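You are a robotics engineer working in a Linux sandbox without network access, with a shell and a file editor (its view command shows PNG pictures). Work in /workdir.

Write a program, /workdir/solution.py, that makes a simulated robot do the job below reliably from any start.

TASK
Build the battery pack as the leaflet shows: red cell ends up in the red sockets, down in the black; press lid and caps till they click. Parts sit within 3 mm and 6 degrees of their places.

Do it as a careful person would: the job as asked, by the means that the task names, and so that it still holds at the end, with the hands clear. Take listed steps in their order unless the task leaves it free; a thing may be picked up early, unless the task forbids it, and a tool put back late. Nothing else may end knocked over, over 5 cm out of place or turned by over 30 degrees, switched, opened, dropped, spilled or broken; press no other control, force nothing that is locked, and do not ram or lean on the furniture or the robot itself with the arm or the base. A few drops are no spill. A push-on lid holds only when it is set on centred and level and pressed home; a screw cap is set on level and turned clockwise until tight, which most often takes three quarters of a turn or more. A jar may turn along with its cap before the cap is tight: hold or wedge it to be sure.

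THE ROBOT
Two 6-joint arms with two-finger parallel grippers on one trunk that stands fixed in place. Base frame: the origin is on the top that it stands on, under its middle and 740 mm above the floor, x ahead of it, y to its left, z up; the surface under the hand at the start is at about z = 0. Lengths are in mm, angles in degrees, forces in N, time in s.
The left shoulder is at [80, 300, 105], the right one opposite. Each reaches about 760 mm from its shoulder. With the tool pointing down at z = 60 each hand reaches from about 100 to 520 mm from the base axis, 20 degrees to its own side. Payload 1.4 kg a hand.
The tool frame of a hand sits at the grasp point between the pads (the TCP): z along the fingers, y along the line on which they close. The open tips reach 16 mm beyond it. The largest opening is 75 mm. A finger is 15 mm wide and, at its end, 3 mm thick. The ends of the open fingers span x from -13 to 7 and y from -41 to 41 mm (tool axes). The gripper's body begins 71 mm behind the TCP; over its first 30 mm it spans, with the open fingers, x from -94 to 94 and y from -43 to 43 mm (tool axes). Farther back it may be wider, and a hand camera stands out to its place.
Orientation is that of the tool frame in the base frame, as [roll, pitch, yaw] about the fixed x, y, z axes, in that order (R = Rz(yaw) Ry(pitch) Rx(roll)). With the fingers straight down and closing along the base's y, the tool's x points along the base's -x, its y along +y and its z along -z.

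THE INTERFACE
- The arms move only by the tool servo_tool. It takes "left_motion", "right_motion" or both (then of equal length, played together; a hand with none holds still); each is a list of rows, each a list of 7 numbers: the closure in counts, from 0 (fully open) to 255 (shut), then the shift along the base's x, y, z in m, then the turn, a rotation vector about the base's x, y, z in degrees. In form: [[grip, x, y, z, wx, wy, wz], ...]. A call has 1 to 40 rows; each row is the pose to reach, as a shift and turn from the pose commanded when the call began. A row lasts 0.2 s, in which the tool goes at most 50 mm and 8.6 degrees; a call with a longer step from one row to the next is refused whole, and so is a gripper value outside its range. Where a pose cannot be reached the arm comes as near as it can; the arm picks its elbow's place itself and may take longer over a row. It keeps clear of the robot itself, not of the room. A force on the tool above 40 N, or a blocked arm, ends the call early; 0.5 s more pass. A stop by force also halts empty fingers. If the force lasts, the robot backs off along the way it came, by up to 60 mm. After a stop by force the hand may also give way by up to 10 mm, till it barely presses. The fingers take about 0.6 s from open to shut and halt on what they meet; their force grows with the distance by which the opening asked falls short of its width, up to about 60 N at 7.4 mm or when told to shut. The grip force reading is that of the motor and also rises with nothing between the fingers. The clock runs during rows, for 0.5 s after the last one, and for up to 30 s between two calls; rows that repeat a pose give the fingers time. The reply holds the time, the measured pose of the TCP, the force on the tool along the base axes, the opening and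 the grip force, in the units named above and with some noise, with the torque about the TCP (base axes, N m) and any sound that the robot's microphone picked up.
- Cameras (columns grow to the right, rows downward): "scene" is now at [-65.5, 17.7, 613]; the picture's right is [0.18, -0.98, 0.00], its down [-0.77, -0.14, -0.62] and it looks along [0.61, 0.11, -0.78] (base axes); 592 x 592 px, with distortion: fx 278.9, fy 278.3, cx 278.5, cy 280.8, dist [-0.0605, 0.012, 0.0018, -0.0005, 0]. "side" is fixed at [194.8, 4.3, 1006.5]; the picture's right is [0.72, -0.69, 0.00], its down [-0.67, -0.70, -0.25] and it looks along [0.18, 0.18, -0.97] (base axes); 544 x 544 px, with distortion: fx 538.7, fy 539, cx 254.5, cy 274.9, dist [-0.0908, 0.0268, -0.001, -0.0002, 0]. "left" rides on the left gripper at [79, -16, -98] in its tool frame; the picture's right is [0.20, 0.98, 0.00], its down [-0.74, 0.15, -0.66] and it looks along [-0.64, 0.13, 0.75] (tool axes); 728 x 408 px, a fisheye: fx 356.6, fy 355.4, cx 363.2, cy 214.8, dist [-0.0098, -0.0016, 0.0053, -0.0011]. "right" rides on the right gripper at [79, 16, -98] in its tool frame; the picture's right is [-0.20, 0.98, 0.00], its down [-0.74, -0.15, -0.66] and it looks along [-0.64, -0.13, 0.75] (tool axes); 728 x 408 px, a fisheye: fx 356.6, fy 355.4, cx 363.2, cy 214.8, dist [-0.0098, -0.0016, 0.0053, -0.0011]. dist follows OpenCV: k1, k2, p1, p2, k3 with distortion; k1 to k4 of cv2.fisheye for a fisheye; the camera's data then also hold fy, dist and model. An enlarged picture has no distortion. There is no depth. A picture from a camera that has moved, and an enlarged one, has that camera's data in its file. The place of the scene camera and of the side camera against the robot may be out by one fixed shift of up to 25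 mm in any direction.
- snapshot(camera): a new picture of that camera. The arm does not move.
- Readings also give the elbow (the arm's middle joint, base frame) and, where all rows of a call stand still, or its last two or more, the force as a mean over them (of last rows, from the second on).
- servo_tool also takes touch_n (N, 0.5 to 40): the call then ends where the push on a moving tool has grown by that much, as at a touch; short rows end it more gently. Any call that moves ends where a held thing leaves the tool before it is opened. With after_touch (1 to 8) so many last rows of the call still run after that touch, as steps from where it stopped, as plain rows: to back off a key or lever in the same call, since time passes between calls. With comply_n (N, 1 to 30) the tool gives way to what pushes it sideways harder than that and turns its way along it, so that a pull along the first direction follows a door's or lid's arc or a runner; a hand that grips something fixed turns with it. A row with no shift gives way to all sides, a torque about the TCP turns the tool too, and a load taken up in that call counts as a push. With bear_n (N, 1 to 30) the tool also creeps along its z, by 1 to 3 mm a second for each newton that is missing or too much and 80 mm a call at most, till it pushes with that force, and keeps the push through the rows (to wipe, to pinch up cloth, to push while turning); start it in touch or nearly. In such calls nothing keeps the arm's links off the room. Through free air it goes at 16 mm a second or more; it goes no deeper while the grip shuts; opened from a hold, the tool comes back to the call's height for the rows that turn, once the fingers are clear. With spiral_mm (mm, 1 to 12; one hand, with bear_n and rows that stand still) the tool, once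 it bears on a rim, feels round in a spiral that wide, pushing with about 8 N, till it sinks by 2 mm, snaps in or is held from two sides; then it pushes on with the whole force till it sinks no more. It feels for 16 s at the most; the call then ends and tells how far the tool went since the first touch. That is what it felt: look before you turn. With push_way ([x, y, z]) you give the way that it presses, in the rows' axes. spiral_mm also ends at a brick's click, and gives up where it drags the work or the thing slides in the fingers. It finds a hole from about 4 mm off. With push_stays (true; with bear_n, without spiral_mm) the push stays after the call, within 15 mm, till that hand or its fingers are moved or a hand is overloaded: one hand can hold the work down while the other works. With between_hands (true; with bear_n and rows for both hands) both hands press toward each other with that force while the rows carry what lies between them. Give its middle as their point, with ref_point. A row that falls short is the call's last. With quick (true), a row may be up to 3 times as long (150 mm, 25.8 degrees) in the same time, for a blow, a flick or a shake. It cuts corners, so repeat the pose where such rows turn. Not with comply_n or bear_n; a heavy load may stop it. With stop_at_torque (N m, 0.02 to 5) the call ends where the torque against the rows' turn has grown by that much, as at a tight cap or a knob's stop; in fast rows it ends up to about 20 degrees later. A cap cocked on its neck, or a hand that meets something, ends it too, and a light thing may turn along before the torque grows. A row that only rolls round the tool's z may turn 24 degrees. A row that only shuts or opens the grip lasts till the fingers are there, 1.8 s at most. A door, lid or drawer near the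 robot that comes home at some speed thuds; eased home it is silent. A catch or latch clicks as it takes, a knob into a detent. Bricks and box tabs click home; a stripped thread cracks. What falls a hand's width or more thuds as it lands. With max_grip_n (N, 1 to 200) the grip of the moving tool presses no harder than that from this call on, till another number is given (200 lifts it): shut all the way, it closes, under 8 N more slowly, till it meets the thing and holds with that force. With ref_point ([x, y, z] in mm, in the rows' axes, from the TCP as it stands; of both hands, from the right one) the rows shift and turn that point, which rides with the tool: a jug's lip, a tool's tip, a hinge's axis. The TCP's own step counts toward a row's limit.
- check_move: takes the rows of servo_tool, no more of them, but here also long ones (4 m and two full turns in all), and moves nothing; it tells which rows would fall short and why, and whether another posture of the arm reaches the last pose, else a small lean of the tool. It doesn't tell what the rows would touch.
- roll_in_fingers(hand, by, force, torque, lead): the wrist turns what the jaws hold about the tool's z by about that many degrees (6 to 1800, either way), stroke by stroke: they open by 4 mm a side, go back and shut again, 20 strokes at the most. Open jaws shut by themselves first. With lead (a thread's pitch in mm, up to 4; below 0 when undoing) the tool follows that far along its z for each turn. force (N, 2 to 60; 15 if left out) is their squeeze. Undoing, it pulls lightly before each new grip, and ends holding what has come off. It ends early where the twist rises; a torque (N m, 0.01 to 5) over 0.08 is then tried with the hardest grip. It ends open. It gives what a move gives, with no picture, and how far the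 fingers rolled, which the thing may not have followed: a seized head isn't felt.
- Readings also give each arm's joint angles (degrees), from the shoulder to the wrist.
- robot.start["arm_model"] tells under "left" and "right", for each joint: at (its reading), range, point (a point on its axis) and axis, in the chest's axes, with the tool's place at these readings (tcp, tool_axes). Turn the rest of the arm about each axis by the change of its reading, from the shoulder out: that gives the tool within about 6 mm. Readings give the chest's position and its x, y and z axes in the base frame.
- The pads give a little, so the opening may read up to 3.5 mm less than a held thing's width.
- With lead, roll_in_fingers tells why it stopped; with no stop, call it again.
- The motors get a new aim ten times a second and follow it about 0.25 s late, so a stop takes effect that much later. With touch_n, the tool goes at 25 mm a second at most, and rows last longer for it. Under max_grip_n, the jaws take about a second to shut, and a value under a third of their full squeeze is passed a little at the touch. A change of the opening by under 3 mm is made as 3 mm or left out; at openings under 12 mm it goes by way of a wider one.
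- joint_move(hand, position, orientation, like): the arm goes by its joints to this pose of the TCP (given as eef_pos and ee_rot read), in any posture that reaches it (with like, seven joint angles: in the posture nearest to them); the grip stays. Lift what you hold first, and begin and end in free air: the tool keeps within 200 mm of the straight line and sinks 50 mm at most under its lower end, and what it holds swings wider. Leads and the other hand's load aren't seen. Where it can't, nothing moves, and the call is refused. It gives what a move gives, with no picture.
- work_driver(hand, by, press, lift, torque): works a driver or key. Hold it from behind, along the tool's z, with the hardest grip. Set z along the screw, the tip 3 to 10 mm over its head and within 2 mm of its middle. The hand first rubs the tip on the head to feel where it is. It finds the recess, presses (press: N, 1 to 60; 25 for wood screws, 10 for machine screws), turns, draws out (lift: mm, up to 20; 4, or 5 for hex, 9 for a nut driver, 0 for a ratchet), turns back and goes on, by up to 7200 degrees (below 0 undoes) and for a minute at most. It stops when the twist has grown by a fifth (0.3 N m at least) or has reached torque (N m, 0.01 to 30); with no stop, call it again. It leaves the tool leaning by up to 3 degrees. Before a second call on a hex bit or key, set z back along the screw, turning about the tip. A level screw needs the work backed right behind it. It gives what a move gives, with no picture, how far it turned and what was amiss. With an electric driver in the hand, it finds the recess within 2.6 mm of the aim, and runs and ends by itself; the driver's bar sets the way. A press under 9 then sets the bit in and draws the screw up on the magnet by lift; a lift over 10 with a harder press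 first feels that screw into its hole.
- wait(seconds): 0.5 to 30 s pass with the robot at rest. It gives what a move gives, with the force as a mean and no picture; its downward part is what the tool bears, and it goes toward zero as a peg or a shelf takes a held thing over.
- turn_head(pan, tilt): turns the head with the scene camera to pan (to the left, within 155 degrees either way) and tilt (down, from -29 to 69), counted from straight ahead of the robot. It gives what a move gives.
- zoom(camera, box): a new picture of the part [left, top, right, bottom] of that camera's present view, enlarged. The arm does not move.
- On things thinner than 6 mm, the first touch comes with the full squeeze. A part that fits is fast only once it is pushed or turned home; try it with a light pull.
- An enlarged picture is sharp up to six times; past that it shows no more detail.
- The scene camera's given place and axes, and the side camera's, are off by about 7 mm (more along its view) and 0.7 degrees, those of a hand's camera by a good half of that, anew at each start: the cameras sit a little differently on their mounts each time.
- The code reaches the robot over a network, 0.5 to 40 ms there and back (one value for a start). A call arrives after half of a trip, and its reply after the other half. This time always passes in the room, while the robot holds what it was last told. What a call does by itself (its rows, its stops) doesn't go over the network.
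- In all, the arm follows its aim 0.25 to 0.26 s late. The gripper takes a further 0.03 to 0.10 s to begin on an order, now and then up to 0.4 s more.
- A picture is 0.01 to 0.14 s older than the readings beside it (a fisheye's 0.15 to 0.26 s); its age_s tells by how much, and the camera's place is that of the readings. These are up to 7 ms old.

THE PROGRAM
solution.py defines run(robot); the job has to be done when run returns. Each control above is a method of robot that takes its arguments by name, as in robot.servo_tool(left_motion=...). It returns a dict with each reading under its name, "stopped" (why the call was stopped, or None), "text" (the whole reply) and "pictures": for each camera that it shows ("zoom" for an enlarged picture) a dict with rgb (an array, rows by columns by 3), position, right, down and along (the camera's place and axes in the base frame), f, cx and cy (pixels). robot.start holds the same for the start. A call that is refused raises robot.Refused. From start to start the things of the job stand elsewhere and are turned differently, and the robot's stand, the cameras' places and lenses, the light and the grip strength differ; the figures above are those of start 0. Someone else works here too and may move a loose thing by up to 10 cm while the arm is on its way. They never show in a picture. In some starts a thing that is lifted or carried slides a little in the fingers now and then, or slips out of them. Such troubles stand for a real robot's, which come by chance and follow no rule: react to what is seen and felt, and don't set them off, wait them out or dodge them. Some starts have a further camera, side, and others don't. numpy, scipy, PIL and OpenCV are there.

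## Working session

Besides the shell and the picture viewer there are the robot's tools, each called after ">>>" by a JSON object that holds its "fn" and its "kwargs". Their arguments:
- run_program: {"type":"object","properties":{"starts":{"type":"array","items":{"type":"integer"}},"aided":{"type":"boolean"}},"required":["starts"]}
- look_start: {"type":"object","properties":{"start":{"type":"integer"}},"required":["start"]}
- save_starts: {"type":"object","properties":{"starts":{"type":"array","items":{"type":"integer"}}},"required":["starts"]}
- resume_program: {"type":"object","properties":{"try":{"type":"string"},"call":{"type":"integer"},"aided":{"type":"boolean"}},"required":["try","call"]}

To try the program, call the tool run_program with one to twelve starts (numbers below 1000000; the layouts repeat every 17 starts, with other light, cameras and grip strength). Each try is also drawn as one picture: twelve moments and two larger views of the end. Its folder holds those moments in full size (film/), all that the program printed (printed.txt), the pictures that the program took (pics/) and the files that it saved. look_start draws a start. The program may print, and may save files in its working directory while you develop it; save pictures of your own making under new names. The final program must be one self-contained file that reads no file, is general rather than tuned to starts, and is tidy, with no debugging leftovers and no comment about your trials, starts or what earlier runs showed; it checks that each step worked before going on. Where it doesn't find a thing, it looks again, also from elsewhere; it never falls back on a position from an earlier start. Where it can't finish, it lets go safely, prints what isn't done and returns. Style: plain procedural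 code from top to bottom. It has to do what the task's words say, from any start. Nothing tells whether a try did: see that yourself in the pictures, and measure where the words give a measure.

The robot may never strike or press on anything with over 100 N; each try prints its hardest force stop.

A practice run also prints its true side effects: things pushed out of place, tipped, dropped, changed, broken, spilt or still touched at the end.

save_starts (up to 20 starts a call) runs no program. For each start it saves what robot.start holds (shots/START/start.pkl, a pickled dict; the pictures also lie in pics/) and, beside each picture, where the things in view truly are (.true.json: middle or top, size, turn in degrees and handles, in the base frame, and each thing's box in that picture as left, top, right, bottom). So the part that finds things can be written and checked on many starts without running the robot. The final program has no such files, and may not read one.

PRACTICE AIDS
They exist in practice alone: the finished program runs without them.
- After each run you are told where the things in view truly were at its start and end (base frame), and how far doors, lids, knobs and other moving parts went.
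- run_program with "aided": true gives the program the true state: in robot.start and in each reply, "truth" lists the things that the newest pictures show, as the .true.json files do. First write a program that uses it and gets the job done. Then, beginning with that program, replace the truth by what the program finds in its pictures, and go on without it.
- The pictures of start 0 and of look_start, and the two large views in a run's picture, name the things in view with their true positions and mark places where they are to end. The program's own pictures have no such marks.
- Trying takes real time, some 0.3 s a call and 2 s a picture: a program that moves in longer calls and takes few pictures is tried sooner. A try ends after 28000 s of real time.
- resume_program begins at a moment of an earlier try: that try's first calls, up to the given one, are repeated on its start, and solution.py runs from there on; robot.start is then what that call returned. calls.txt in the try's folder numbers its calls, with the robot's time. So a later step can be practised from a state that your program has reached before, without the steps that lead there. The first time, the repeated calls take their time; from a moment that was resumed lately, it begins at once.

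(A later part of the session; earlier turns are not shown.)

```bash
cd /workdir/dev; cat p2_shapes.py p3_fit.py
```

```text
# ---------------------------------------------------------------- shapes: lists of painted convex solids

PAINTS = ("table", "grey", "black", "red", "teal", "yellow", "orange", "green", "silver", "gold", "wood",
          "grip", "white", "ink", "any")
PAINT = {name: i for i, name in enumerate(PAINTS)}


def solid(paint, points, mark=False):
    """A convex solid with its faces and with points along its edges. A mark is a print or a hole, for the eye only."""
    points = np.asarray(points, float)
    hull = ConvexHull(points)
    faces = hull.equations
    edges = []
    for i, corners in enumerate(hull.simplices):
        for k, j in enumerate(hull.neighbors[i]):
            a, b = points[np.delete(corners, k)]
            length = np.linalg.norm(b - a)
            if j > i and faces[i, :3] @ faces[j, :3] < 0.9995 and length > 0.4:
                n = max(1, int(length / 1.2))
                edges += [np.r_[a + (b - a) * (m + 0.5) / n, (b - a) / length, faces[i, :3], faces[j, :3]]
                          for m in range(n)]
    middle = (points.min(0) + points.max(0)) / 2
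    faces = faces[np.unique(faces.round(4), axis=0, return_index=True)[1]]
    return dict(paint=PAINT[paint], mark=mark, points=points[hull.vertices], edges=np.array(edges), faces=faces,
                middle=middle, radius=np.linalg.norm(points - middle, axis=1).max())


def circle(x, y, r, n=24):
    a = np.arange(n) * 2 * np.pi / n
    return np.c_[np.cos(a), np.sin(a)] * r * (1 + np.pi ** 2 / 3 / n ** 2) + [x, y]


def oblong(x, y, length, width, r=0.0):
    a = np.radians([0, 45, 90])
    arc = np.c_[length / 2 - r + r * np.cos(a), width / 2 - r + r * np.sin(a)]
    return np.unique(np.vstack([arc * [i, j] for i in (1, -1) for j in (1, -1)]), axis=0) + [x, y]


def at_height(outline, z):
    return np.c_[outline, np.full(len(outline), float(z))]


def prism(paint, outline, low, high, frame=np.eye(4), mark=False):
    return solid(paint, apply(frame, np.vstack([at_height(outline, low), at_height(outline, high)])), mark)


def mark(paint, outline, z, frame=np.eye(4)):
    s = prism(paint, outline, z - 0.01, z + 0.01, frame, True)
    s["edges"] = s["edges"][(apply(inv(frame), s["edges"][:, :3])[:, 2] - z) * np.sign(z) > 0]
    return s


def lathe(paint, profile, x=0.0, y=0.0):
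    return solid(paint, np.vstack([at_height(circle(x, y, r), z) for r, z in profile]))


def box(paint, x, y, z, r=0.0):
    return prism(paint, oblong(np.mean(x), np.mean(y), x[1] - x[0], y[1] - y[0], r), *z)


def rod(paint, a, b, r):
    axis = unit(np.subtract(b, a))
    x = unit(np.cross(axis, [0.3, 0.5, 0.8]))
    return prism(paint, circle(0, 0, r, 12), 0, np.linalg.norm(np.subtract(b, a)), pose(np.c_[x, np.cross(axis, x), axis], a))


def shape(solids):
    points = np.vstack([s["points"] for s in solids])
    middle = (points.min(0) + points.max(0)) / 2
    return dict(solids=solids, edges=np.vstack([s["edges"] for s in solids]), middle=middle, points=points,
                radius=np.linalg.norm(points - middle, axis=1).max())


DECK, POST_TOP, PEG_X, SLOT_X, TERMINAL_X, ROW_Y = 25.0, 85.6, 82.0, 108.0, -107.0, 18.0
COLUMNS = (-51.0, -17.0, 17.0, 51.0)
RACK_HOLES = [(x, y) for x in (-54.0, -18.0, 18.0, 54.0) for y in (-20.0, 20.0)]


def holder_shape():
    s = [prism("grey", oblong(0, 0, 247.8, 71.8, 3), 3, DECK), mark("black", oblong(SLOT_X, 0, 5, 47.5), DECK + 0.02)]
    for x in COLUMNS:
        s += [mark("red", circle(x, -ROW_Y, 14.5), DECK + 0.02), mark("black", circle(x, -ROW_Y, 10.75), DECK + 0.05),
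              mark("black", circle(x, ROW_Y, 14.5), DECK + 0.02)]
    for side, paint in ((-1, "red"), (1, "black")):
        s += [mark(paint, circle(TERMINAL_X, side * ROW_Y, 12.5), DECK + 0.02),
              prism("any", circle(TERMINAL_X, side * ROW_Y, 4, 12), DECK, DECK + 9.6),
              prism("grey", oblong(side * PEG_X, 0, 12, 26, 2), DECK, POST_TOP),
              prism("grey", circle(side * PEG_X, 0, 4, 12), POST_TOP, 93.9)]
    return shape(s)


def cell_shape():
    """Origin in the middle, z toward the red end."""
    return shape([lathe("teal", [(8.2, -32.5), (9, -31.7), (9, 22.5)]), lathe("red", [(9, 22.5), (9, 31.7), (8.2, 32.5)]),
                  mark("silver", circle(0, 0, 3.2), 32.52), mark("silver", circle(0, 0, 7), -32.52)])


def bridge_shape():
    screws = [prism("any", circle(0, y, 2.7, 8), 12, 13.5, mark=True) for y in (-22, 22)]
    return shape([prism("yellow", oblong(0, 0, 26, 62, 3), 0, 12), prism("yellow", oblong(0, 0, 14, 30, 2), 12, 22)] + screws)


def board_shape():
    """Origin in the middle of the contact edge, z toward the heat sink, x across its thickness."""
    face = pose(np.c_[EY, EZ, EX])
    s = [prism("green", oblong(0, 28, 44, 56, 2), -1.2, 1.2, face)]
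    s += [prism("silver", oblong(5.05 * y, 44.5, 1.8, 20.4), -7, 7, face) for y in range(-3, 4)]
    for side in (-1, 1):
        s += [mark("gold", oblong(0, 6.5, 35.2, 9), side * 1.23, face)]
        s += [prism("black", oblong(y, 26.8, 8, 7.4), side * 1.2, side * 2, face, True) for y in (-11, 0, 11)]
    return shape(s)


def lid_shape():
    s = [prism("orange", oblong(0, 0, 186, 40, 5), 0, 10)]
    s += [mark("any", oblong(x, 0, 3.4, 25.6), z) for x in range(-56, 57, 8) for z in (-0.02, 10.02)]
    s += [mark("black", circle(x, 0, 4.5), z) for x in (-PEG_X, PEG_X) for z in (-0.02, 10.02)]
    return shape(s)


def cap_shape(paint):
    """Origin in the middle, z toward the closed end."""
    return shape([lathe(paint, [(9, -11), (9, 8), (7, 11)]), mark("any", circle(0, 0, 4.5), -11.02)])


def leaflet_shape():
    """Origin under the middle of its lower edge, x out of its printed face. The wall is behind it."""
    face = shift(0, 0, 6) @ turn(EY, -30) @ pose(np.c_[EY, EZ, EX])
    s = [prism("white", oblong(0, 148.5, 420, 297), -3, 1, face),
         solid("any", [[x, y, z] for y in (-150, 150) for x, z in ((-10, 0), (-190, 0), (-125, 200))]),
         mark("black", oblong(100, 48, 181, 54), 1.06, face), mark("orange", oblong(101, 48, 134, 29), 1.09, face),
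         mark("any", oblong(101, 48, 100, 46), 1.075, face), mark("any", oblong(-100, 281, 206, 22), 1.03, face)]
    for u, v in ((-150, 212), (-52, 212), (48, 212), (147, 212), (-165, 122), (-52, 124), (70, 120), (-100, 46)):
        s += [mark("any", oblong(u, v + 4, 94, 56, 20), 1.03, face), mark("ink", oblong(u, v - 2, 52, 18), 1.06, face)]
    return shape(s)


SHAPES = dict(leaflet=leaflet_shape(),
    holder=holder_shape(), cell=cell_shape(), bridge=bridge_shape(), board=board_shape(), lid=lid_shape(),
    red_cap=cap_shape("red"), black_cap=cap_shape("black"),
    stand=shape([prism("wood", oblong(0, 0, 50, 70, 2), 0, 20), mark("black", oblong(0, 0, 3.8, 46.7), 20.02)]),
    rack=shape([prism("wood", oblong(0, 0, 152, 84, 4), 0, 22)] + [mark("any", circle(x, y, 10), 22.02) for x, y in RACK_HOLES]))



def fingers_shape(opening):
    """In the tool frame."""
    s = []
    for side in (-1, 1):
        rings = [[[x, side * (opening / 2 + y), z] for x in (heel, 6.5) for y in (0.09 + 0.048 * (16 - z), outer)]
                 for z, heel, outer in FINGER]
        s += [solid("grip", a + b) for a, b in zip(rings, rings[1:])]
    return shape(s + [box("any", (-96, 8), (-max(opening / 2 + 27, 45), max(opening / 2 + 27, 45)), (-95, -64))])


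FINGER = ((16, -6.2, 3.17), (-10.4, -29.7, 7.67), (-53.8, -68.5, 25.4), (-71, -95, 25.4))


def link_shapes(hand):
    """Upper arm, forearm, wrist and the gripper without its fingers."""
    y = 17 * SIGN[hand]
    return [shape([rod("any", (0, -46, 0), (0, 46, 0), 36), box("any", (-28, 28), (-32, 32), (20, 290), 8)]),
            shape([box("any", (-90, 32), (-50, 50), (-32, 70), 8), box("any", (-88, -32), (-32, 32), (60, 220), 8),
                   rod("any", (-60, -45, 245), (-60, 45, 245), 33)]),
            shape([box("any", (-92, 34), (-32, 32), (20, 106), 8)]),
            shape([rod("any", (-44, 0, -150), (-44, 0, -95), 32), box("any", (-98, -70), (-22, 22), (-126, -95)),
                   box("any", (84, 102), (y - 14, y + 14), (-124, -102)), rod("any", (-18, 0, -126), (85, y, -115), 7)])]


LINKS = {hand: link_shapes(hand) for hand in HANDS}
STANDS = shape([rod("any", (0, 0, 0), (0, 0, 12), 58), box("any", (-32, 32), (-32, 32), (0, 60)),
                rod("any", (0, 0, 30), (-130, 0, 560), 18)]
               + [box("any", (24, 96), (y - 101, y + 101), (0, 20)) for y in (-300, 300)]
               + [rod("any", (60, y, 0), (60, y, 75), 40) for y in (-300, 300)])

# ---------------------------------------------------------------- fitting shapes to pictures
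# A scene is a list of (shape, pose in the world). Colours are brightness and two tints, as logarithms
# and relative to the bench top.

COLOURS = np.array([
    [-0.03, 0.0, 0.0, 0.22, 0.035, 0.06],
    [-0.88, -0.06, -0.20, 0.30, 0.045, 0.08],
    [-1.35, -0.06, -0.20, 0.30, 0.06, 0.09],
    [-0.75, 0.84, 0.30, 0.32, 0.19, 0.13],
    [-0.83, -0.55, -0.37, 0.32, 0.20, 0.11],
    [-0.37, 0.16, 0.71, 0.32, 0.07, 0.20],
    [-0.40, 0.59, 0.45, 0.30, 0.13, 0.14],
    [-0.85, -0.60, -0.08, 0.35, 0.20, 0.09],
    [-0.35, -0.03, -0.14, 0.50, 0.04, 0.07],
    [-0.40, 0.09, 0.38, 0.50, 0.09, 0.18],
    [-0.32, 0.26, 0.28, 0.32, 0.08, 0.09],
    [-1.20, -0.05, -0.18, 0.35, 0.06, 0.10],
    [0.14, -0.03, -0.115, 0.24, 0.03, 0.055],
    [-0.80, 0.0, -0.05, 0.28, 0.30, 0.30],
    [-0.60, 0.0, 0.0, 0.80, 0.30, 0.40]])
TINTS = np.array([[1 / 3, 1, 0.5], [1 / 3, -1, 0.5], [1 / 3, 0, -1]], np.float32)


def tints(rgb):
    return np.log(np.asarray(rgb, np.float32) + 6) @ TINTS


def likeness(colours, paint):
    """How well colours go with the given paints, from 0 to 1."""
    c = COLOURS[paint]
    return np.exp(-0.25 * np.sum(((colours - c[..., :3]) / c[..., 3:]) ** 2, -1))


def sample(image, pixels):
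    p = pixels.reshape(pixels.shape[0], -1, 2).astype(np.float32)
    out = cv2.remap(image, p[..., 0], p[..., 1], cv2.INTER_LINEAR, borderMode=cv2.BORDER_REPLICATE)
    return out.reshape(pixels.shape[:-1] + image.shape[2:])


def in_picture(pic, pixels, border=4):
    h, w = pic["rgb"].shape[:2]
    ok = np.all((pixels > border) & (pixels < [w - 1 - border, h - 1 - border]), -1)
    if pic.get("model") == "fisheye":
        ok &= np.hypot(pixels[..., 0] - w / 2, pixels[..., 1] - h / 2) < 0.5 * w - border
    return ok


def cast(scene, origin, directions):
    """For each ray: distance, paint and number of the body that it meets (the bench top is -1), and the face's normal."""
    down = directions[:, 2] < -1e-3
    depth = np.where(down, -origin[2] / np.where(down, directions[:, 2], -1), 1e5)
    paint = np.where(down, PAINT["table"], PAINT["any"])
    body = np.full(len(depth), -1)
    normal = np.tile(EZ, (len(depth), 1))
    for number, (form, T) in enumerate(scene):
        o, all_d = (origin - T[:3, 3]) @ T[:3, :3], directions @ T[:3, :3]
        c = form["middle"] - o
        near = np.flatnonzero(c @ c - np.maximum(all_d @ c, 0) ** 2 < form["radius"] ** 2)
        if not len(near):
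            continue
        d = all_d[near]
        for s in form["solids"]:
            c = s["middle"] - o
            k = np.flatnonzero(c @ c - np.maximum(d @ c, 0) ** 2 < s["radius"] ** 2)
            if not len(k):
                continue
            slope = d[k] @ s["faces"][:, :3].T
            t = -(s["faces"][:, :3] @ o + s["faces"][:, 3]) / np.where(np.abs(slope) < 1e-9, 1e-9, slope)
            enter = np.where(slope < 0, t, -np.inf)
            face = enter.argmax(1)
            first, k = enter.max(1), near[k]
            hit = (first <= np.where(slope >= 0, t, np.inf).min(1)) & (first > 0) & (first < depth[k])
            k = k[hit]
            depth[k], paint[k], body[k] = first[hit], s["paint"], number
            normal[k] = s["faces"][face[hit], :3] @ T[:3, :3].T
    return depth, paint, body, normal


def develop(pic, white):
    """Adds to a picture its colours relative to that of the bench top."""
    pic["fine"] = cv2.GaussianBlur(pic["rgb"].astype(np.float32), (0, 0), 0.7)
    pic["white"], pic["colours"] = white, tints(pic["fine"]) - white.astype(np.float32)
    return pic


def visible_edges(pic, C, scene, movers, most=500):
    """Points on the movers' edges that the camera should see, with the paint on either side."""
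    eye, view, found = C[:3, 3], inv(C), []
    for number in movers:
        form, T = scene[number]
        e = form["edges"]
        to_eye = apply(inv(T), eye) - e[:, :3]
        a, b = np.sum(e[:, 6:9] * to_eye, 1) > 0, np.sum(e[:, 9:12] * to_eye, 1) > 0
        e = e[(a != b) | (a & b & (np.sum(e[:, 6:9] * e[:, 9:12], 1) < 0.6))]
        found.append(np.c_[apply(T, e[:, :3]), e[:, 3:6] @ T[:3, :3].T, np.full(len(e), number)])
    e = np.vstack(found)
    P = apply(view, e[:, :3])
    px = project(pic, P)
    along = (project(pic, apply(view, e[:, :3] + 0.1 * e[:, 3:6])) - px) * 10
    scale = pic["f"] / np.linalg.norm(P, axis=1)
    keep = np.flatnonzero(in_picture(pic, px) & (P[:, 2] > 5) & (np.linalg.norm(along, axis=1) > 0.25 * scale))
    keep = keep[np.unique(np.floor(px[keep] / 3) @ [1, 4096], return_index=True)[1]]
    keep = keep[np.random.default_rng(0).permutation(len(keep))[:2 * most]]
    if not len(keep):
        return None
    e, px, n = e[keep], px[keep], unit(along[keep]) @ [[0, 1], [-1, 0]]
    d = rays(pic, np.vstack([px - 1.5 * n, px + 1.5 * n, px])) @ C[:3, :3].T
    depth, paint, body, normal = (v.reshape((3, -1) + v.shape[1:]) for v in cast(scene, eye, d))
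    distance = np.linalg.norm(e[:, :3] - eye, axis=1)
    flip = depth[0] > depth[1]
    own = body[:2] == e[:, 6]
    hidden = np.any(~np.isin(body[:2], movers) & (depth[:2] < distance - 6), 0)
    shade = (paint[0] == paint[1]) & (np.sum(normal[0] * normal[1], 1) < 0.6)
    ok = (depth[2] > distance - 0.8) & own.any(0) & ~hidden & ((paint[0] != paint[1]) | shade)
    flip = np.where(own[0] == own[1], flip, own[1])
    edges = dict(P=e[:, :3], px=px, n=np.where(flip[:, None], -n, n), inside=np.where(flip, paint[1], paint[0]),
                 outside=np.where(flip, paint[0], paint[1]), body=e[:, 6].astype(int))
    ok = np.flatnonzero(ok)[:most]
    return {k: v[ok] for k, v in edges.items()} if len(ok) >= 8 else None


def pixel_slopes(pic, C, F, P):
    """How pixels move with a small twist, about frame F, of what they show."""
    local, M = apply(inv(F), P), inv(C) @ F
    px = project(pic, apply(M, local))
    return np.stack([(project(pic, apply(M @ twist(v), local)) - px) / 0.02 for v in 0.02 * np.eye(6)], -1)


def contrast(edges):
    """Weights for the colour step at each edge, and its expected size."""
    a, b = COLOURS[edges["inside"]], COLOURS[edges["outside"]]
    step = a[:, :3] - b[:, :3]
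    weight = step / [0.25, 0.12, 0.14] ** np.array(2.0)
    size = np.sqrt(np.sum(weight * step, 1))
    return weight / np.maximum(size, 1e-6)[:, None], size


def rough_search(pic, edges, J, cov, rounds=4, draws=300):
    """The likeliest twist within a broad prior, by drawing many and narrowing down."""
    rng = np.random.default_rng(1)
    weight, size = contrast(edges)
    k = np.flatnonzero((size > 1.2) & (edges["inside"] != PAINT["any"]) & (edges["outside"] != PAINT["any"]))[:160]
    if len(k) < 6:
        return np.zeros(6), 0.0
    px, n, J, weight, size = edges["px"][k], edges["n"][k], J[k], weight[k], size[k]
    values, vectors = np.linalg.eigh(cov)
    root = vectors * np.sqrt(np.maximum(values, 0))
    mean, spread, best, top = np.zeros(6), np.eye(6), np.zeros(6), 0.0
    for _ in range(rounds):
        u = rng.multivariate_normal(mean, spread, draws)
        u[0] = best
        moved = np.einsum("nij,dj->dni", J, u @ root.T)
        width = np.clip(0.3 * np.median(np.sqrt(np.sum(moved.var(0), -1))), 2.0, 5.0)
        inner, outer = sample(pic["colours"], px + moved - width * n), sample(pic["colours"], px + moved + width * n)
        fits = np.clip(np.sum((inner - outer) * weight, -1) / (0.6 * size), -0.3, 1)
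        fits *= (0.25 + 0.75 * likeness(inner, edges["inside"][k])) * (0.6 + 0.4 * likeness(outer, edges["outside"][k]))
        score = (fits * in_picture(pic, px + moved)).mean(1) - 0.002 * np.sum(u * u, 1)
        order = np.argsort(-score)[:max(12, draws // 20)]
        best, top = u[order[0]], score[order[0]]
        mean = 0.5 * (best + u[order].mean(0))
        spread = 0.8 * (u[order] - mean).T @ (u[order] - mean) / len(order) + 0.1 * spread
    return root @ best, top


def find_edges(pic, edges, px, reach):
    """For each edge point: how far along its normal the picture shows that edge, and how clearly."""
    steps = np.arange(-reach - 2.5, reach + 2.51, 0.5)
    line = px[:, None] + edges["n"][:, None] * steps[:, None]
    side = edges["n"][:, None] @ [[0, 1], [-1, 0]]
    rgb = (sample(pic["fine"], line - side) + sample(pic["fine"], line) + sample(pic["fine"], line + side)) / 3
    colours = tints(rgb) - pic["white"]
    weight, size = contrast(edges)
    step = colours[:, :-10] - colours[:, 10:]
    step = 0.3 * step + 0.7 * (colours[:, 3:-7] - colours[:, 7:-3]) * 1.5
    unknown = (size < 0.7) | (edges["inside"] == PAINT["any"]) | (edges["outside"] == PAINT["any"])
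    strength = np.where(unknown[:, None], np.linalg.norm(step / [0.25, 0.12, 0.14], axis=-1),
                        np.sum(step * weight[:, None], -1))
    clear = np.clip(strength / np.where(unknown, 1.5, np.clip(0.6 * size, 0.8, 4.0))[:, None], 0, None)
    fits = ((0.2 + 0.8 * likeness(colours[:, :-10], edges["inside"][:, None]) ** 0.5)
            * (0.6 + 0.4 * likeness(colours[:, 10:], edges["outside"][:, None]) ** 0.5))
    rows = np.arange(len(px))
    at = np.argmax(np.sqrt(clear) * fits * np.exp(-0.3 * (steps[5:-5] / reach) ** 2), 1)
    slope = np.einsum("nsk,nk->ns", rgb[:, 3:-5] - rgb[:, 5:-3], unit(rgb[rows, at + 2] - rgb[rows, at + 8]))
    slope = np.c_[slope[:, 0], slope, slope[:, -1]]
    near = np.abs(np.arange(slope.shape[1]) - (at + 2)[:, None]) <= 2
    near[:, [0, -1]] = False
    peak = np.argmax(np.where(near, slope, -1e9), 1)
    a, b, c = slope[rows, peak - 1], slope[rows, peak], slope[rows, peak + 1]
    offset = steps[0] + 0.5 * (peak + 3 + np.clip(0.5 * (c - a) / np.maximum(2 * b - a - c, 1e-3), -1, 1))
    trust = np.clip((clear[rows, at] - 0.2) / 0.5, 0, 1) * np.clip(fits[rows, at] / 0.6, 0, 1)
    trust *= (b >= np.maximum(a, c)) * in_picture(pic, px)
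    return offset, trust, unknown


def fit(pic, C, scene, movers, F, cov, search=True):
    """Moves the movers as one until the edges of the first lie on the picture's. The twist is about frame F and has
    the prior covariance cov. Gives the twist, its information matrix and the share of edges that were found."""
    scene, start, v = list(scene), [scene[i][1] for i in movers], np.zeros(6)
    stiffness = np.linalg.inv(cov + 1e-8 * np.eye(6))
    for stage, reaches in enumerate(((), (5, 3.5), (2.5, 2))):
        if stage == 0 and not search:
            continue
        now = F @ twist(v)
        for i, T in zip(movers, start):
            scene[i] = (scene[i][0], now @ inv(F) @ T)
        edges = visible_edges(pic, C, scene, movers[:1] if stage else movers)
        if edges is None:
            return None
        J = pixel_slopes(pic, C, now, edges["P"])
        if stage == 0:
            v = rough_search(pic, edges, J, cov)[0]
            continue
        local, A = apply(inv(now), edges["P"]), np.einsum("ni,nij->nj", edges["n"], J)
        for reach in reaches:
            offset, trust, unknown = find_edges(pic, edges, project(pic, apply(inv(C) @ F @ twist(v), local)), reach)
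            dv = np.zeros(6)
            for tolerance in np.array([0.8, 0.5, 0.35, 0.3]) * reach:
                w = trust * np.where(unknown, 0.4, 1.0) / (1 + ((offset - A @ dv) / tolerance) ** 2) ** 2
                w *= 4.0 * min(1.0, 40 / max(w.sum(), 1))
                info = A.T @ (A * w[:, None])
                dv = np.linalg.solve(info + stiffness, A.T @ (w * offset) - stiffness @ v)
            v = v + dv
    left = offset - A @ dv
    found = trust * (np.abs(left) < 1.2)
    count = np.where(unknown, 0.15, 1.0)
    return dict(twist=v, info=info, pull=A.T @ (w * left), share=found @ count / count.sum(), count=count.sum(),
                edges=edges, left=left, found=found, move=F @ twist(v) @ inv(F))
```

```bash
cd /workdir/dev; cat p4_belief.py p5_look.py p6_find.py
```

```text
# ---------------------------------------------------------------- what is believed, and how well
# One Kalman filter holds the errors of both arms, of the cameras and of the things' poses. An arm's errors are
# a twist of its foot, and for each joint an offset, a sag under load and a backlash, and a rest that drifts.

NOW = {}
THINGS, ASIDE = [], []
ERROR = {}
ARMS = {}
BELIEF = dict(cov=np.zeros((0, 0)), rows={})
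DRIFT = np.array([0.7, 0.7, 0.7, 0.13, 0.13, 0.13])
ARM_SPREAD = np.r_[3, 3, 3, 0.5, 0.5, 0.5, [2.5] * 6, 0, 0.15, 0.25, 0.6, 0.6, 0, 0.15, 0.03, 0.03, 0.05, 0.08, 0.08, DRIFT]


def variances(*spread):
    return np.diag(np.square(np.hstack(spread), dtype=float))


def enlist(name, cov):
    """Forgets how well the named errors were known, and starts them anew."""
    if name not in BELIEF["rows"]:
        n = len(BELIEF["cov"])
        BELIEF["rows"][name], BELIEF["cov"] = slice(n, n + len(cov)), np.pad(BELIEF["cov"], (0, len(cov)))
    k, P = BELIEF["rows"][name], BELIEF["cov"]
    P[k], P[:, k] = 0, 0
    P[k, k] = cov


def loosen(thing, cov):
    k = BELIEF["rows"][thing["name"]]
    BELIEF["cov"][k, k] += cov


def begin(start):
    NOW.update(start, clicks=0)
    ERROR["scene"] = np.zeros(9)
    enlist("scene", variances([10] * 3, 5, 5, 8, [0.6] * 3))
    for hand in HANDS:
        tool = pose_of(hand, start)
        ERROR[hand], ERROR[hand + " camera"] = np.zeros(30), np.zeros(6)
        enlist(hand, variances(ARM_SPREAD))
        enlist(hand + " camera", variances([3.2] * 3, [0.35] * 3))
        ARMS[hand] = dict(read=tool, aim=tool, lash=np.zeros(6), grip=0.0, mount=inv(tool) @ camera_pose(start["pictures"][hand]))


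def note_pose(hand, read):
    """Takes a new reading of the tool's pose. The farther the arm went, the less is known of its drift."""
    distance, degrees = gap(ARMS[hand]["read"], read)
    keep = np.exp(-distance / 300 - degrees / 60)
    k, P = np.arange(BELIEF["rows"][hand].stop - 6, BELIEF["rows"][hand].stop), BELIEF["cov"]
    P[k] *= keep
    P[:, k] *= keep
    P[k, k] += (1 - keep ** 2) * DRIFT ** 2
    ERROR[hand][24:] *= keep
    ARMS[hand]["read"] = read


def lever(F):
    """Turns a small twist about frame F into the same twist about the base frame."""
    R = F[:3, :3]
    return np.block([[R, np.radians(np.cross(F[:3, 3], R.T).T)], [np.zeros((3, 3)), R]])


def joint_axes(hand, q):
    """Twist of each joint about the base frame, and the torque of the arm's weight on it."""
    F = links(hand, q)
    P, wrist = F[:, :3, 3], apply(F[3], -TCP_AT)
    axes = np.array([EZ, F[0, :3, 1], F[0, :3, 1], F[0, :3, 1], F[2, :3, 0], F[3, :3, 2]])
    points = np.array([FOOT[hand], P[0], P[1], P[2], wrist, wrist])
    weights = np.array([(P[0] + P[1]) / 2, (P[1] + P[2]) / 2, P[2], apply(F[3], [-44, 0, -130])])
    carried = np.array([0.012, 0.010, 0.004, 0.009]) * (np.arange(4) >= np.array([0, 0, 1, 3, 3, 3])[:, None])
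    moment = carried @ weights - carried.sum(1)[:, None] * points
    return np.vstack([np.radians(np.cross(points, axes)).T, axes.T]), np.sum(np.cross(moment, -EZ) * axes, 1)


def true_links(hand, read=None):
    """Where the links truly are when the tool's pose reads so."""
    e, read = ERROR[hand], ARMS[hand]["read"] if read is None else read
    q = backward(hand, read)[0]
    F = links(hand, q + e[6:12] + e[12:18] * joint_axes(hand, q)[1] + e[18:24] * ARMS[hand]["lash"])
    F[3] = F[3] @ twist(e[24:])
    return shift(*FOOT[hand]) @ twist(e[:6]) @ shift(*-FOOT[hand]) @ F


def tool_of(hand):
    return true_links(hand)[3]


def reading_for(hand, T):
    """What the tool's pose has to read for the tool to be truly at T."""
    read = T @ inv(tool_of(hand)) @ ARMS[hand]["read"]
    for _ in range(4):
        read = T @ inv(true_links(hand, read)[3]) @ read
    return read


def frame_of(carrier):
    if carrier is None:
        return np.eye(4)
    return tool_of(carrier) if carrier in HANDS else place_of(named(carrier))


def place_of(thing):
    return frame_of(thing["on"]) @ thing["T"]


def named(name):
    return next((thing for thing in THINGS if thing["name"] == name), None)


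def eye_of(pic):
    if pic["camera"] in HANDS:
        hand = pic["camera"]
        return tool_of(hand) @ ARMS[hand]["mount"] @ twist(ERROR[hand + " camera"])
    return shift(*ERROR["scene"][:3]) @ camera_pose(pic) @ twist(ERROR["scene"][3:])


def slopes(name):
    """How the pose of a tool or a thing changes, as a twist about the base frame, with all the errors."""
    H = np.zeros((6, len(BELIEF["cov"])))
    if name in HANDS:
        J, torque = joint_axes(name, backward(name, ARMS[name]["read"])[0])
        H[:, BELIEF["rows"][name]] = np.hstack([lever(shift(*FOOT[name])), J, J * torque, J * ARMS[name]["lash"],
                                                lever(tool_of(name))])
    elif name is not None:
        thing = named(name)
        H = slopes(thing["on"])
        H[:, BELIEF["rows"][name]] = lever(frame_of(thing["on"]) @ shift(*thing["T"][:3, 3]))
    return H


def eye_slopes(pic):
    camera = pic["camera"]
    H = slopes(camera if camera in HANDS else None)
    if camera in HANDS:
        H[:, BELIEF["rows"][camera + " camera"]] = lever(eye_of(pic))
    else:
        H[:, BELIEF["rows"]["scene"]] = np.hstack([np.eye(6, 3), lever(eye_of(pic))])
    return H


def nudged(T, e):
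    return pose(twist(e)[:3, :3] @ T[:3, :3], T[:3, 3] + e[:3])


def correct(H, info, pull):
    """Takes in a measurement of H times the errors, given by its information matrix and vector."""
    P = BELIEF["cov"]
    gain = P @ H.T @ np.linalg.inv(np.eye(len(H)) + info @ H @ P @ H.T)
    step = gain @ pull
    P = P - gain @ info @ H @ P
    BELIEF["cov"] = (P + P.T) / 2
    for name in ERROR:
        ERROR[name] += step[BELIEF["rows"][name]]
    for thing in THINGS:
        thing["T"] = nudged(thing["T"], step[BELIEF["rows"][thing["name"]]])


def doubt(a, b, F):
    """Covariance of the pose of a against b, as a twist about frame F."""
    H = inv(lever(F)) @ (slopes(a) - slopes(b))
    return H @ BELIEF["cov"] @ H.T


def hand_over(thing, carrier):
    """From now on the thing rides on a hand, on another thing or (None) on the bench."""
    T, before = place_of(thing), slopes(thing["name"])
    thing["on"], thing["T"] = carrier, inv(frame_of(carrier)) @ T
    A = np.eye(len(BELIEF["cov"]))
    A[BELIEF["rows"][thing["name"]]] = inv(lever(frame_of(carrier) @ shift(*thing["T"][:3, 3]))) @ (before - slopes(carrier))
    BELIEF["cov"] = A @ BELIEF["cov"] @ A.T


def add_thing(kind, T, cov):
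    names = [kind] + ["%s %d" % (kind, n) for n in range(2, 40)]
    name = next(name for name in names if all(t["name"] != name for t in THINGS + ASIDE))
    thing = dict(name=name, kind=kind, T=T, on=None, seat=None, clicked=False, sense=0.0, failures=0)
    THINGS.append(thing)
    enlist(thing["name"], cov)
    return thing


# ---------------------------------------------------------------- looking at known things

CAPS = ("red_cap", "black_cap")
ROUND = ("cell",) + CAPS
FINGERS = {}


def fingers_of(hand):
    opening = round(2 * max(NOW[hand + "_grip_width"], 0)) / 2
    if opening not in FINGERS:
        FINGERS[opening] = fingers_shape(opening)
    return FINGERS[opening]


def whole_scene():
    """The things in their order, then both hands' fingers, then the rest of the robot."""
    frames = {hand: true_links(hand) for hand in HANDS}
    carriers = {None: np.eye(4), **{hand: frames[hand][3] for hand in HANDS}}
    carriers.update({t["name"]: t["T"] for t in THINGS if t["on"] is None})
    return ([(SHAPES[t["kind"]], carriers[t["on"]] @ t["T"]) for t in THINGS]
            + [(fingers_of(hand), frames[hand][3]) for hand in HANDS]
            + [part for hand in HANDS for part in zip(LINKS[hand], frames[hand])] + [(STANDS, np.eye(4))])


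def number_of(thing):
    return [t["name"] for t in THINGS].index(thing["name"])


def roughness(pic, C, F, radius):
    """Covariance of what a fit gets wrong however many edges it finds, about frame F."""
    sight = (F[:3, 3] - C[:3, 3]) @ F[:3, :3]
    blur = 0.1 + 0.25 * np.linalg.norm(sight) / pic["f"]
    R = variances([blur] * 3, [np.degrees(0.7 * blur / radius)] * 3)
    R[:3, :3] += np.outer(sight, sight) * (0.7 * blur / radius) ** 2
    return R


def examine(pic, thing):
    """Fits a thing, or the fingers of a hand, to a picture. Changes nothing that is believed."""
    scene, C = whole_scene(), eye_of(pic)
    name = thing if thing in HANDS else thing["name"]
    number = len(THINGS) + HANDS.index(name) if name in HANDS else number_of(thing)
    form, T = scene[number]
    F = T if name in HANDS else T @ shift(*form["middle"])
    H = inv(lever(F)) @ (slopes(name) - eye_slopes(pic))
    free = np.diag([1, 1, 1, 1, 1, float(name in HANDS or thing["kind"] not in ROUND)])
    rough = roughness(pic, C, F, form["radius"])
    expected = free @ (H @ BELIEF["cov"] @ H.T + rough) @ free
    cov = 2 * expected
    J = pixel_slopes(pic, C, F, apply(T, form["points"][::7]))
    riders = [i for i, other in enumerate(THINGS) if other["on"] == name and name not in HANDS]
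    seen = fit(pic, C, scene, [number] + riders, F, cov, search=np.einsum("nij,jk,nik->n", J, cov, J).mean() > 2.5 ** 2)
    if seen is None:
        return None
    info, pull = free @ seen["info"] @ free, free @ (seen["info"] @ seen["twist"] + seen["pull"])
    soften = np.linalg.inv(np.eye(6) + info @ rough)
    shrink = np.linalg.inv(np.eye(6) + info @ expected)
    v = seen["twist"]
    seen.update(H=H, F=F, T=seen["move"] @ T, info=soften @ info, pull=soften @ pull, surprise=v @ shrink @ info @ v,
                spread=np.sqrt(np.trace(expected[:3, :3])))
    return seen


def absorb(seen):
    weight = min(1.0, 12 / max(seen["surprise"], 1e-6))
    correct(seen["H"], weight * seen["info"], weight * seen["pull"])


# ---------------------------------------------------------------- finding things anywhere in a picture

KIT = dict(leaflet=1, holder=1, rack=1, lid=1, stand=1, cell=8, bridge=4, board=1, red_cap=1, black_cap=1)
MAIN_PAINT = dict(leaflet="white", holder="grey", rack="wood", lid="orange", stand="wood", cell="teal",
                  bridge="yellow", board="green", red_cap="red", black_cap="black")
GRID = dict(leaflet=25, holder=10, rack=8, lid=7, stand=6, cell=3.5, bridge=4.5, board=5, red_cap=3.5, black_cap=3.5)
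UP, OVER, SIDE, END = np.eye(4), turn(EX, 180), turn(EY, 90), turn(EX, 90)
LYING = dict(leaflet=[(UP, 360)], holder=[(UP, 360)], rack=[(UP, 180)], stand=[(UP, 180)], board=[(SIDE, 360), (OVER, 180)],
             lid=[(UP, 180), (OVER, 180), (END, 360)], cell=[(UP, 0), (OVER, 0), (SIDE, 360)],
             bridge=[(UP, 180), (OVER, 180), (SIDE, 360), (END, 360)],
             red_cap=[(SIDE, 360), (UP, 0), (OVER, 0)], black_cap=[(SIDE, 360), (UP, 0), (OVER, 0)])
WALL_BEHIND = 225.0
BARE = np.zeros((130, 200), bool)
GHOSTS = []


def skin_of(form):
    """Points spread evenly over a shape, with their normals and paints."""
    found, up = [], shift(0, 0, 1e5)
    size = np.ptp(form["points"], axis=0)
    spacing = np.sqrt(2 * size @ np.roll(size, 1) / 500)
    for way in np.vstack([np.eye(3), -np.eye(3)]):
        u, v = np.roll(way, 1), np.roll(way, 2)
        a, b = np.mgrid[-form["radius"]:form["radius"]:spacing, -form["radius"]:form["radius"]:spacing].reshape(2, -1, 1)
        eye = apply(up, form["middle"] + 2e4 * way)
        d = unit(a * u + b * v - 2e4 * way)
        depth, paint, body, normal = cast([(form, up)], eye, d)
        found.append(np.c_[apply(inv(up), eye + d * depth[:, None]), normal, paint][(body == 0) & (normal @ way > 0.7)])
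    found = np.random.default_rng(0).permutation(np.vstack(found))
    return dict(points=found[:, :3], normals=found[:, 3:6], paints=found[:, 6].astype(int), area=spacing ** 2)


SKINS = {kind: skin_of(form) for kind, form in SHAPES.items()}


def resting(kind, R):
    """The pose in which a thing, turned so, rests on the bench with its middle over the origin."""
    if kind in ("leaflet", "holder"):
        return R
    middle = apply(R, SHAPES[kind]["middle"])
    return shift(-middle[0], -middle[1], -apply(R, SHAPES[kind]["points"])[:, 2].min()) @ R


def lacking(kind):
    return KIT[kind] - sum(thing["kind"] == kind for thing in THINGS + ASIDE)


def bench_cells(points):
    return tuple(np.clip((points[..., :2] + [250, 1000]) // 10, 0, np.array(BARE.shape) - 1).astype(int).T)


def within_work(points):
    """Within reach of an arm, and not behind the wall."""
    ok = np.hypot(points[..., 0] - 60, np.abs(points[..., 1]) - 300) < 880
    if named("leaflet"):
        ok &= apply(inv(place_of(named("leaflet"))), points)[..., 0] > -WALL_BEHIND
    return ok


def bench_room(points):
    """How far points lie inside the edge of the bench, as far as it has been seen."""
    cells = np.argwhere(BARE) * 10.0 + [-245, -995]
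    if len(cells) < 500:
        return np.full(len(points), 1e3)
    sides = ConvexHull(cells).equations
    return -(points[:, :2] @ sides[:, :2].T + sides[:, 2]).max(1)


def votes_of(pic):
    """For a thinned picture: how far each pixel speaks for each paint (-1 to 1; 0 where it is hidden or explained)."""
    C, scene, step = eye_of(pic), whole_scene(), pic["step"]
    colours = pic["colours"][::step, ::step]
    h, w = colours.shape[:2]
    px = np.mgrid[:h, :w][::-1].reshape(2, -1).T * step
    d = rays(pic, px) @ C[:3, :3].T
    ground = on_level(pic, C, px, 0)
    useful = in_picture(pic, px, 2) & (within_work(ground) | within_work(on_level(pic, C, px, min(260, C[2, 3] / 2))))
    body = np.full(h * w, len(scene))
    body[useful] = cast(scene, C[:3, 3], d[useful])[2]
    body = body.reshape(h, w)
    z = np.linalg.norm((colours[:, :, None] - COLOURS[:, :3]) / COLOURS[:, 3:], axis=-1)
    plain = z[..., [PAINT[p] for p in ("table", "grey", "black", "red", "teal", "yellow", "orange", "green", "wood")]]
    votes = np.clip(np.minimum(np.minimum(4 - z, z[..., :1] - z), plain.min(-1, keepdims=True) + 2 - z), -1, 1)
    votes = np.maximum(votes, np.where(z[..., :1] > 5, -0.4, -1))
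    known = cv2.dilate((body >= len(THINGS)).astype(np.uint8), np.ones((5, 5), np.uint8)) > 0
    for number, thing in enumerate(THINGS):
        if np.any(body == number):
            own = np.unique(SKINS[thing["kind"]]["paints"])
            own = own[own != PAINT["any"]]
            near = cv2.dilate((body == number).astype(np.uint8), np.ones((5, 5), np.uint8)) > 0
            known |= near & ((votes[..., own].max(-1) > -0.3) | (thing["kind"] == "leaflet"))
    votes[known] = 0
    votes[..., PAINT["any"]] = 0
    bare = ((body < 0) & (z[..., 0] < 2.5)).astype(np.uint8)
    return dict(votes=votes, known=known, ground=ground, px=px, bare=cv2.erode(bare, np.ones((3, 3), np.uint8)) > 0)


def note_bare(votes):
    """Adds to the map of the bare bench what a picture shows of it."""
    count, labels, sizes, _ = cv2.connectedComponentsWithStats(cv2.dilate(votes["bare"].astype(np.uint8), np.ones((3, 3), np.uint8)))
    large = np.isin(labels, 1 + np.flatnonzero(sizes[1:, 4] > 0.15 * sizes[1:, 4].max(initial=0)))
    ground = votes["ground"][(large & votes["bare"]).ravel()]
    BARE[bench_cells(ground[within_work(ground)])] = True


def rate(pic, votes, kind, T, most=150):
    """For many poses: the area that speaks for the thing, that as a share of the area in view, and the share in view."""
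    skin, C = SKINS[kind], eye_of(pic)
    k = np.flatnonzero(skin["paints"] != PAINT["any"])
    area, k = skin["area"] * max(len(k) / most, 1), k[:most]
    M = (inv(C) @ T).astype(np.float32)
    P = skin["points"][k].astype(np.float32) @ M[:, :3, :3].transpose(0, 2, 1) + M[:, None, :3, 3]
    weight = np.maximum(-np.einsum("tij,nj,ti->tn", M[:, :3, :3], skin["normals"][k], unit(M[:, :3, 3]), optimize=True), 0)
    h, w = votes["known"].shape
    u, v = np.moveaxis(np.clip(np.rint(project(pic, P) / pic["step"]), 0, [w - 1, h - 1]).astype(int), -1, 0)
    total, shown = np.sum(weight * votes["votes"][v, u, skin["paints"][k]], 1), np.sum(weight * ~votes["known"][v, u], 1)
    return total * area, total / np.maximum(shown, 1e-6), shown / np.maximum(weight.sum(1), 1e-6)


def flats(x, y, yaw):
    T = np.tile(np.eye(4), (len(x), 1, 1))
    T[:, :3, :3], T[:, 0, 3], T[:, 1, 3] = spin(2, yaw), x, y
    return T


def seeds_of(pic, votes, kind, height):
    """Places on a grid near which the picture shows the main paint of a thing, and nothing known."""
    shown = (votes["votes"][..., PAINT[MAIN_PAINT[kind]]] > 0.5).astype(np.uint8)
    shown = cv2.morphologyEx(shown, cv2.MORPH_OPEN, np.ones((2, 2), np.uint8))
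    points = on_level(pic, eye_of(pic), votes["px"][shown.ravel() > 0], height) if shown.any() else np.zeros((0, 3))
    points = points[within_work(points) & (np.linalg.norm(points - eye_of(pic)[:3, 3], axis=1) < 4 * pic["f"])]
    points = points[(bench_room(points) > -10) | (kind == "leaflet")]
    return np.unique(np.rint(points[:, :2] / GRID[kind]), axis=0) * GRID[kind]


def guesses(pic, votes, kind):
    """The poses, at rest on the bench or in the rack, that the colours speak for."""
    rng, found, form = np.random.default_rng(0), [], SHAPES[kind]
    for number, (R, period) in enumerate(LYING[kind]):
        rest = resting(kind, R)
        rest = shift(*-apply(rest, form["middle"])[:2], 0) @ rest
        seeds = seeds_of(pic, votes, kind, 25 if kind == "holder" else apply(rest, form["middle"])[2])
        seeds = seeds[rng.permutation(len(seeds))[:900]]
        if not len(seeds):
            continue
        pitch = np.clip(np.degrees(1.5 * GRID[kind] / form["radius"]), 8, 20)
        yaws = np.arange(0, max(period, 1), pitch)
        tried = np.c_[np.repeat(seeds, len(yaws), 0), np.tile(yaws, len(seeds))]
        score = np.concatenate([rate(pic, votes, kind, flats(*part.T) @ rest, 70)[0]
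                                for part in np.array_split(tried, len(tried) // 4000 + 1)])
        for _ in range(2 + 2 * KIT[kind]):
            best = tried[score.argmax()]
            if score.max() <= 0:
                break
            score[(np.linalg.norm(tried[:, :2] - best[:2], axis=1) < 3 * GRID[kind]) & (np.abs(wrap(tried[:, 2] - best[2])) < 60)] = 0
            for spread in (0.8, 0.4, 0.2):
                near = best + spread * rng.normal(size=(40, 3)) * [GRID[kind], GRID[kind], pitch * (period > 0)]
                best = near[np.argsort(-rate(pic, votes, kind, flats(*near.T) @ rest, 400)[0])[:4]].mean(0)
            found.append((flat(*best) @ rest, 1.0 if number == 0 else 0.7))
    below = np.array([np.r_[apply(T, form["middle"])[:2], 6] for T, _ in found]).reshape(-1, 1, 3)
    inside = distances(below, 0.0, packed(whole_scene()[:len(THINGS)] + [(STANDS, UP)])) < -2 if found else []
    found = [option for option, blocked in zip(found, inside) if not blocked]
    if kind == "cell" and named("rack"):
        found += [(place_of(named("rack")) @ shift(x, y, 37.5) @ R, 1.5) for x, y in RACK_HOLES for R in (UP, OVER)]
    return found


def rest_spread(kind, T):
    """How well the pose of a thing is known from its resting alone. Hard by another thing it may lean on that."""
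    low = apply(T, SKINS[kind]["points"])
    leans = kind not in ("leaflet", "holder", "rack", "stand") and any(
        other["on"] is None and other["kind"] not in ("leaflet", "rack")
        and np.min(np.linalg.norm(low[:, None, :2] - apply(other["T"], SKINS[other["kind"]]["points"][:250])[:, :2], axis=-1)) < 3
        for other in THINGS if np.linalg.norm(other["T"][:2, 3] - T[:2, 3]) < 200)
    height, tilt = (2.5, 5.0) if leans else (0.3, 1.0) if kind in ("board", "leaflet") or low[:, 2].min() > 3 else (0.2, 0.25)
    return variances(300, 300, height, tilt, tilt, 100)


def trial(pic, kind, T, slack=1.0):
    """Fits a thing that is only supposed to be at T. Gives its pose and how much of its outline was found."""
    scene, form, C = whole_scene() + [(SHAPES[kind], T)], SHAPES[kind], eye_of(pic)
    F = shift(*apply(T, form["middle"]))
    cov = np.minimum(rest_spread(kind, T), slack ** 2 * variances([0.6 * GRID[kind]] * 3, [np.degrees(0.8 * GRID[kind] / form["radius"])] * 3))
    H = inv(lever(F)) @ eye_slopes(pic)
    seen = fit(pic, C, scene, [len(scene) - 1], F, cov + H @ BELIEF["cov"] @ H.T * np.outer(*[[0, 0, 1, 1, 1, 0]] * 2))
    return (T, 0.0) if seen is None or seen["count"] < 10 else (seen["move"] @ T, seen["share"])


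def find_in(pic, kinds, least=0.6):
    """Adds the lacking things of these kinds that the picture shows."""
    votes, added = None, []
    for kind in kinds:
        if lacking(kind) <= 0:
            continue
        votes = votes or votes_of(pic)
        options = guesses(pic, votes, kind)
        while options and lacking(kind) > 0:
            votes = votes or votes_of(pic)
            poses = np.array([T for T, _ in options])
            area, share, shown = rate(pic, votes, kind, poses, 400)
            area *= np.array([weight for _, weight in options]) * (share > 0.2) * (shown > least)
            if area.max() <= 0:
                break
            middles = poses[:, :3, :3] @ SHAPES[kind]["middle"] + poses[:, :3, 3]
            sights = unit(middles - eye_of(pic)[:3, 3])
            apart = np.linalg.norm(np.cross(sights, middles[area.argmax()] - eye_of(pic)[:3, 3]), axis=1)
            rivals = [i for i in np.argsort(-area)[:12] if apart[i] < 2.5 * GRID[kind] and area[i] > 0.5 * area.max()][:4]
            fitted = [trial(pic, kind, poses[i]) for i in rivals]
            colour = rate(pic, votes, kind, np.array([T for T, _ in fitted]), 400)[1]
            merit = [edges + c + 0.5 * area[i] / area.max() for (_, edges), c, i in zip(fitted, colour, rivals)]
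            best = int(np.argmax(merit))
            T, edges = fitted[best]
            trace("guess", kind, T[:3, 3], "area", area[rivals], "edges", np.array([e for _, e in fitted]), "colour", colour, "shown", shown[rivals])
            ghost = any(k == kind and np.linalg.norm(p - T[:3, 3]) < 25 for k, p in GHOSTS)
            if edges > (0.8 if ghost else 0.5) and colour[best] > 0.15:
                added.append(adopt(pic, kind, T, poses[rivals[best]]))
                votes = None
            options = [option for i, option in enumerate(options) if i not in rivals and area[i] > 0]
    return added


def adopt(pic, kind, T, rest):
    """Takes a thing that was fitted at T, resting as in the pose rest, into what is believed."""
    cov = rest_spread(kind, rest)
    thing = add_thing(kind, T, variances([4] * 3, [6] * 3))
    seen = examine(pic, thing)
    enlist(thing["name"], variances([300] * 3, [100] * 3))
    if seen:
        correct(seen["H"], seen["info"], seen["pull"])
    up = thing["T"][:3, :3] @ rest[2, :3]
    off = np.r_[0, 0, rest[2, 3] - thing["T"][2, 3], np.degrees(np.cross(up, EZ))]
    info = inv(cov) * np.diag([0, 0, 1, 1, 1, 0])
    correct(np.eye(len(BELIEF["cov"]))[BELIEF["rows"][thing["name"]]], info, info @ off)
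    while kind == "holder" and ASIDE:
        THINGS.append(ASIDE.pop())
    return thing
```

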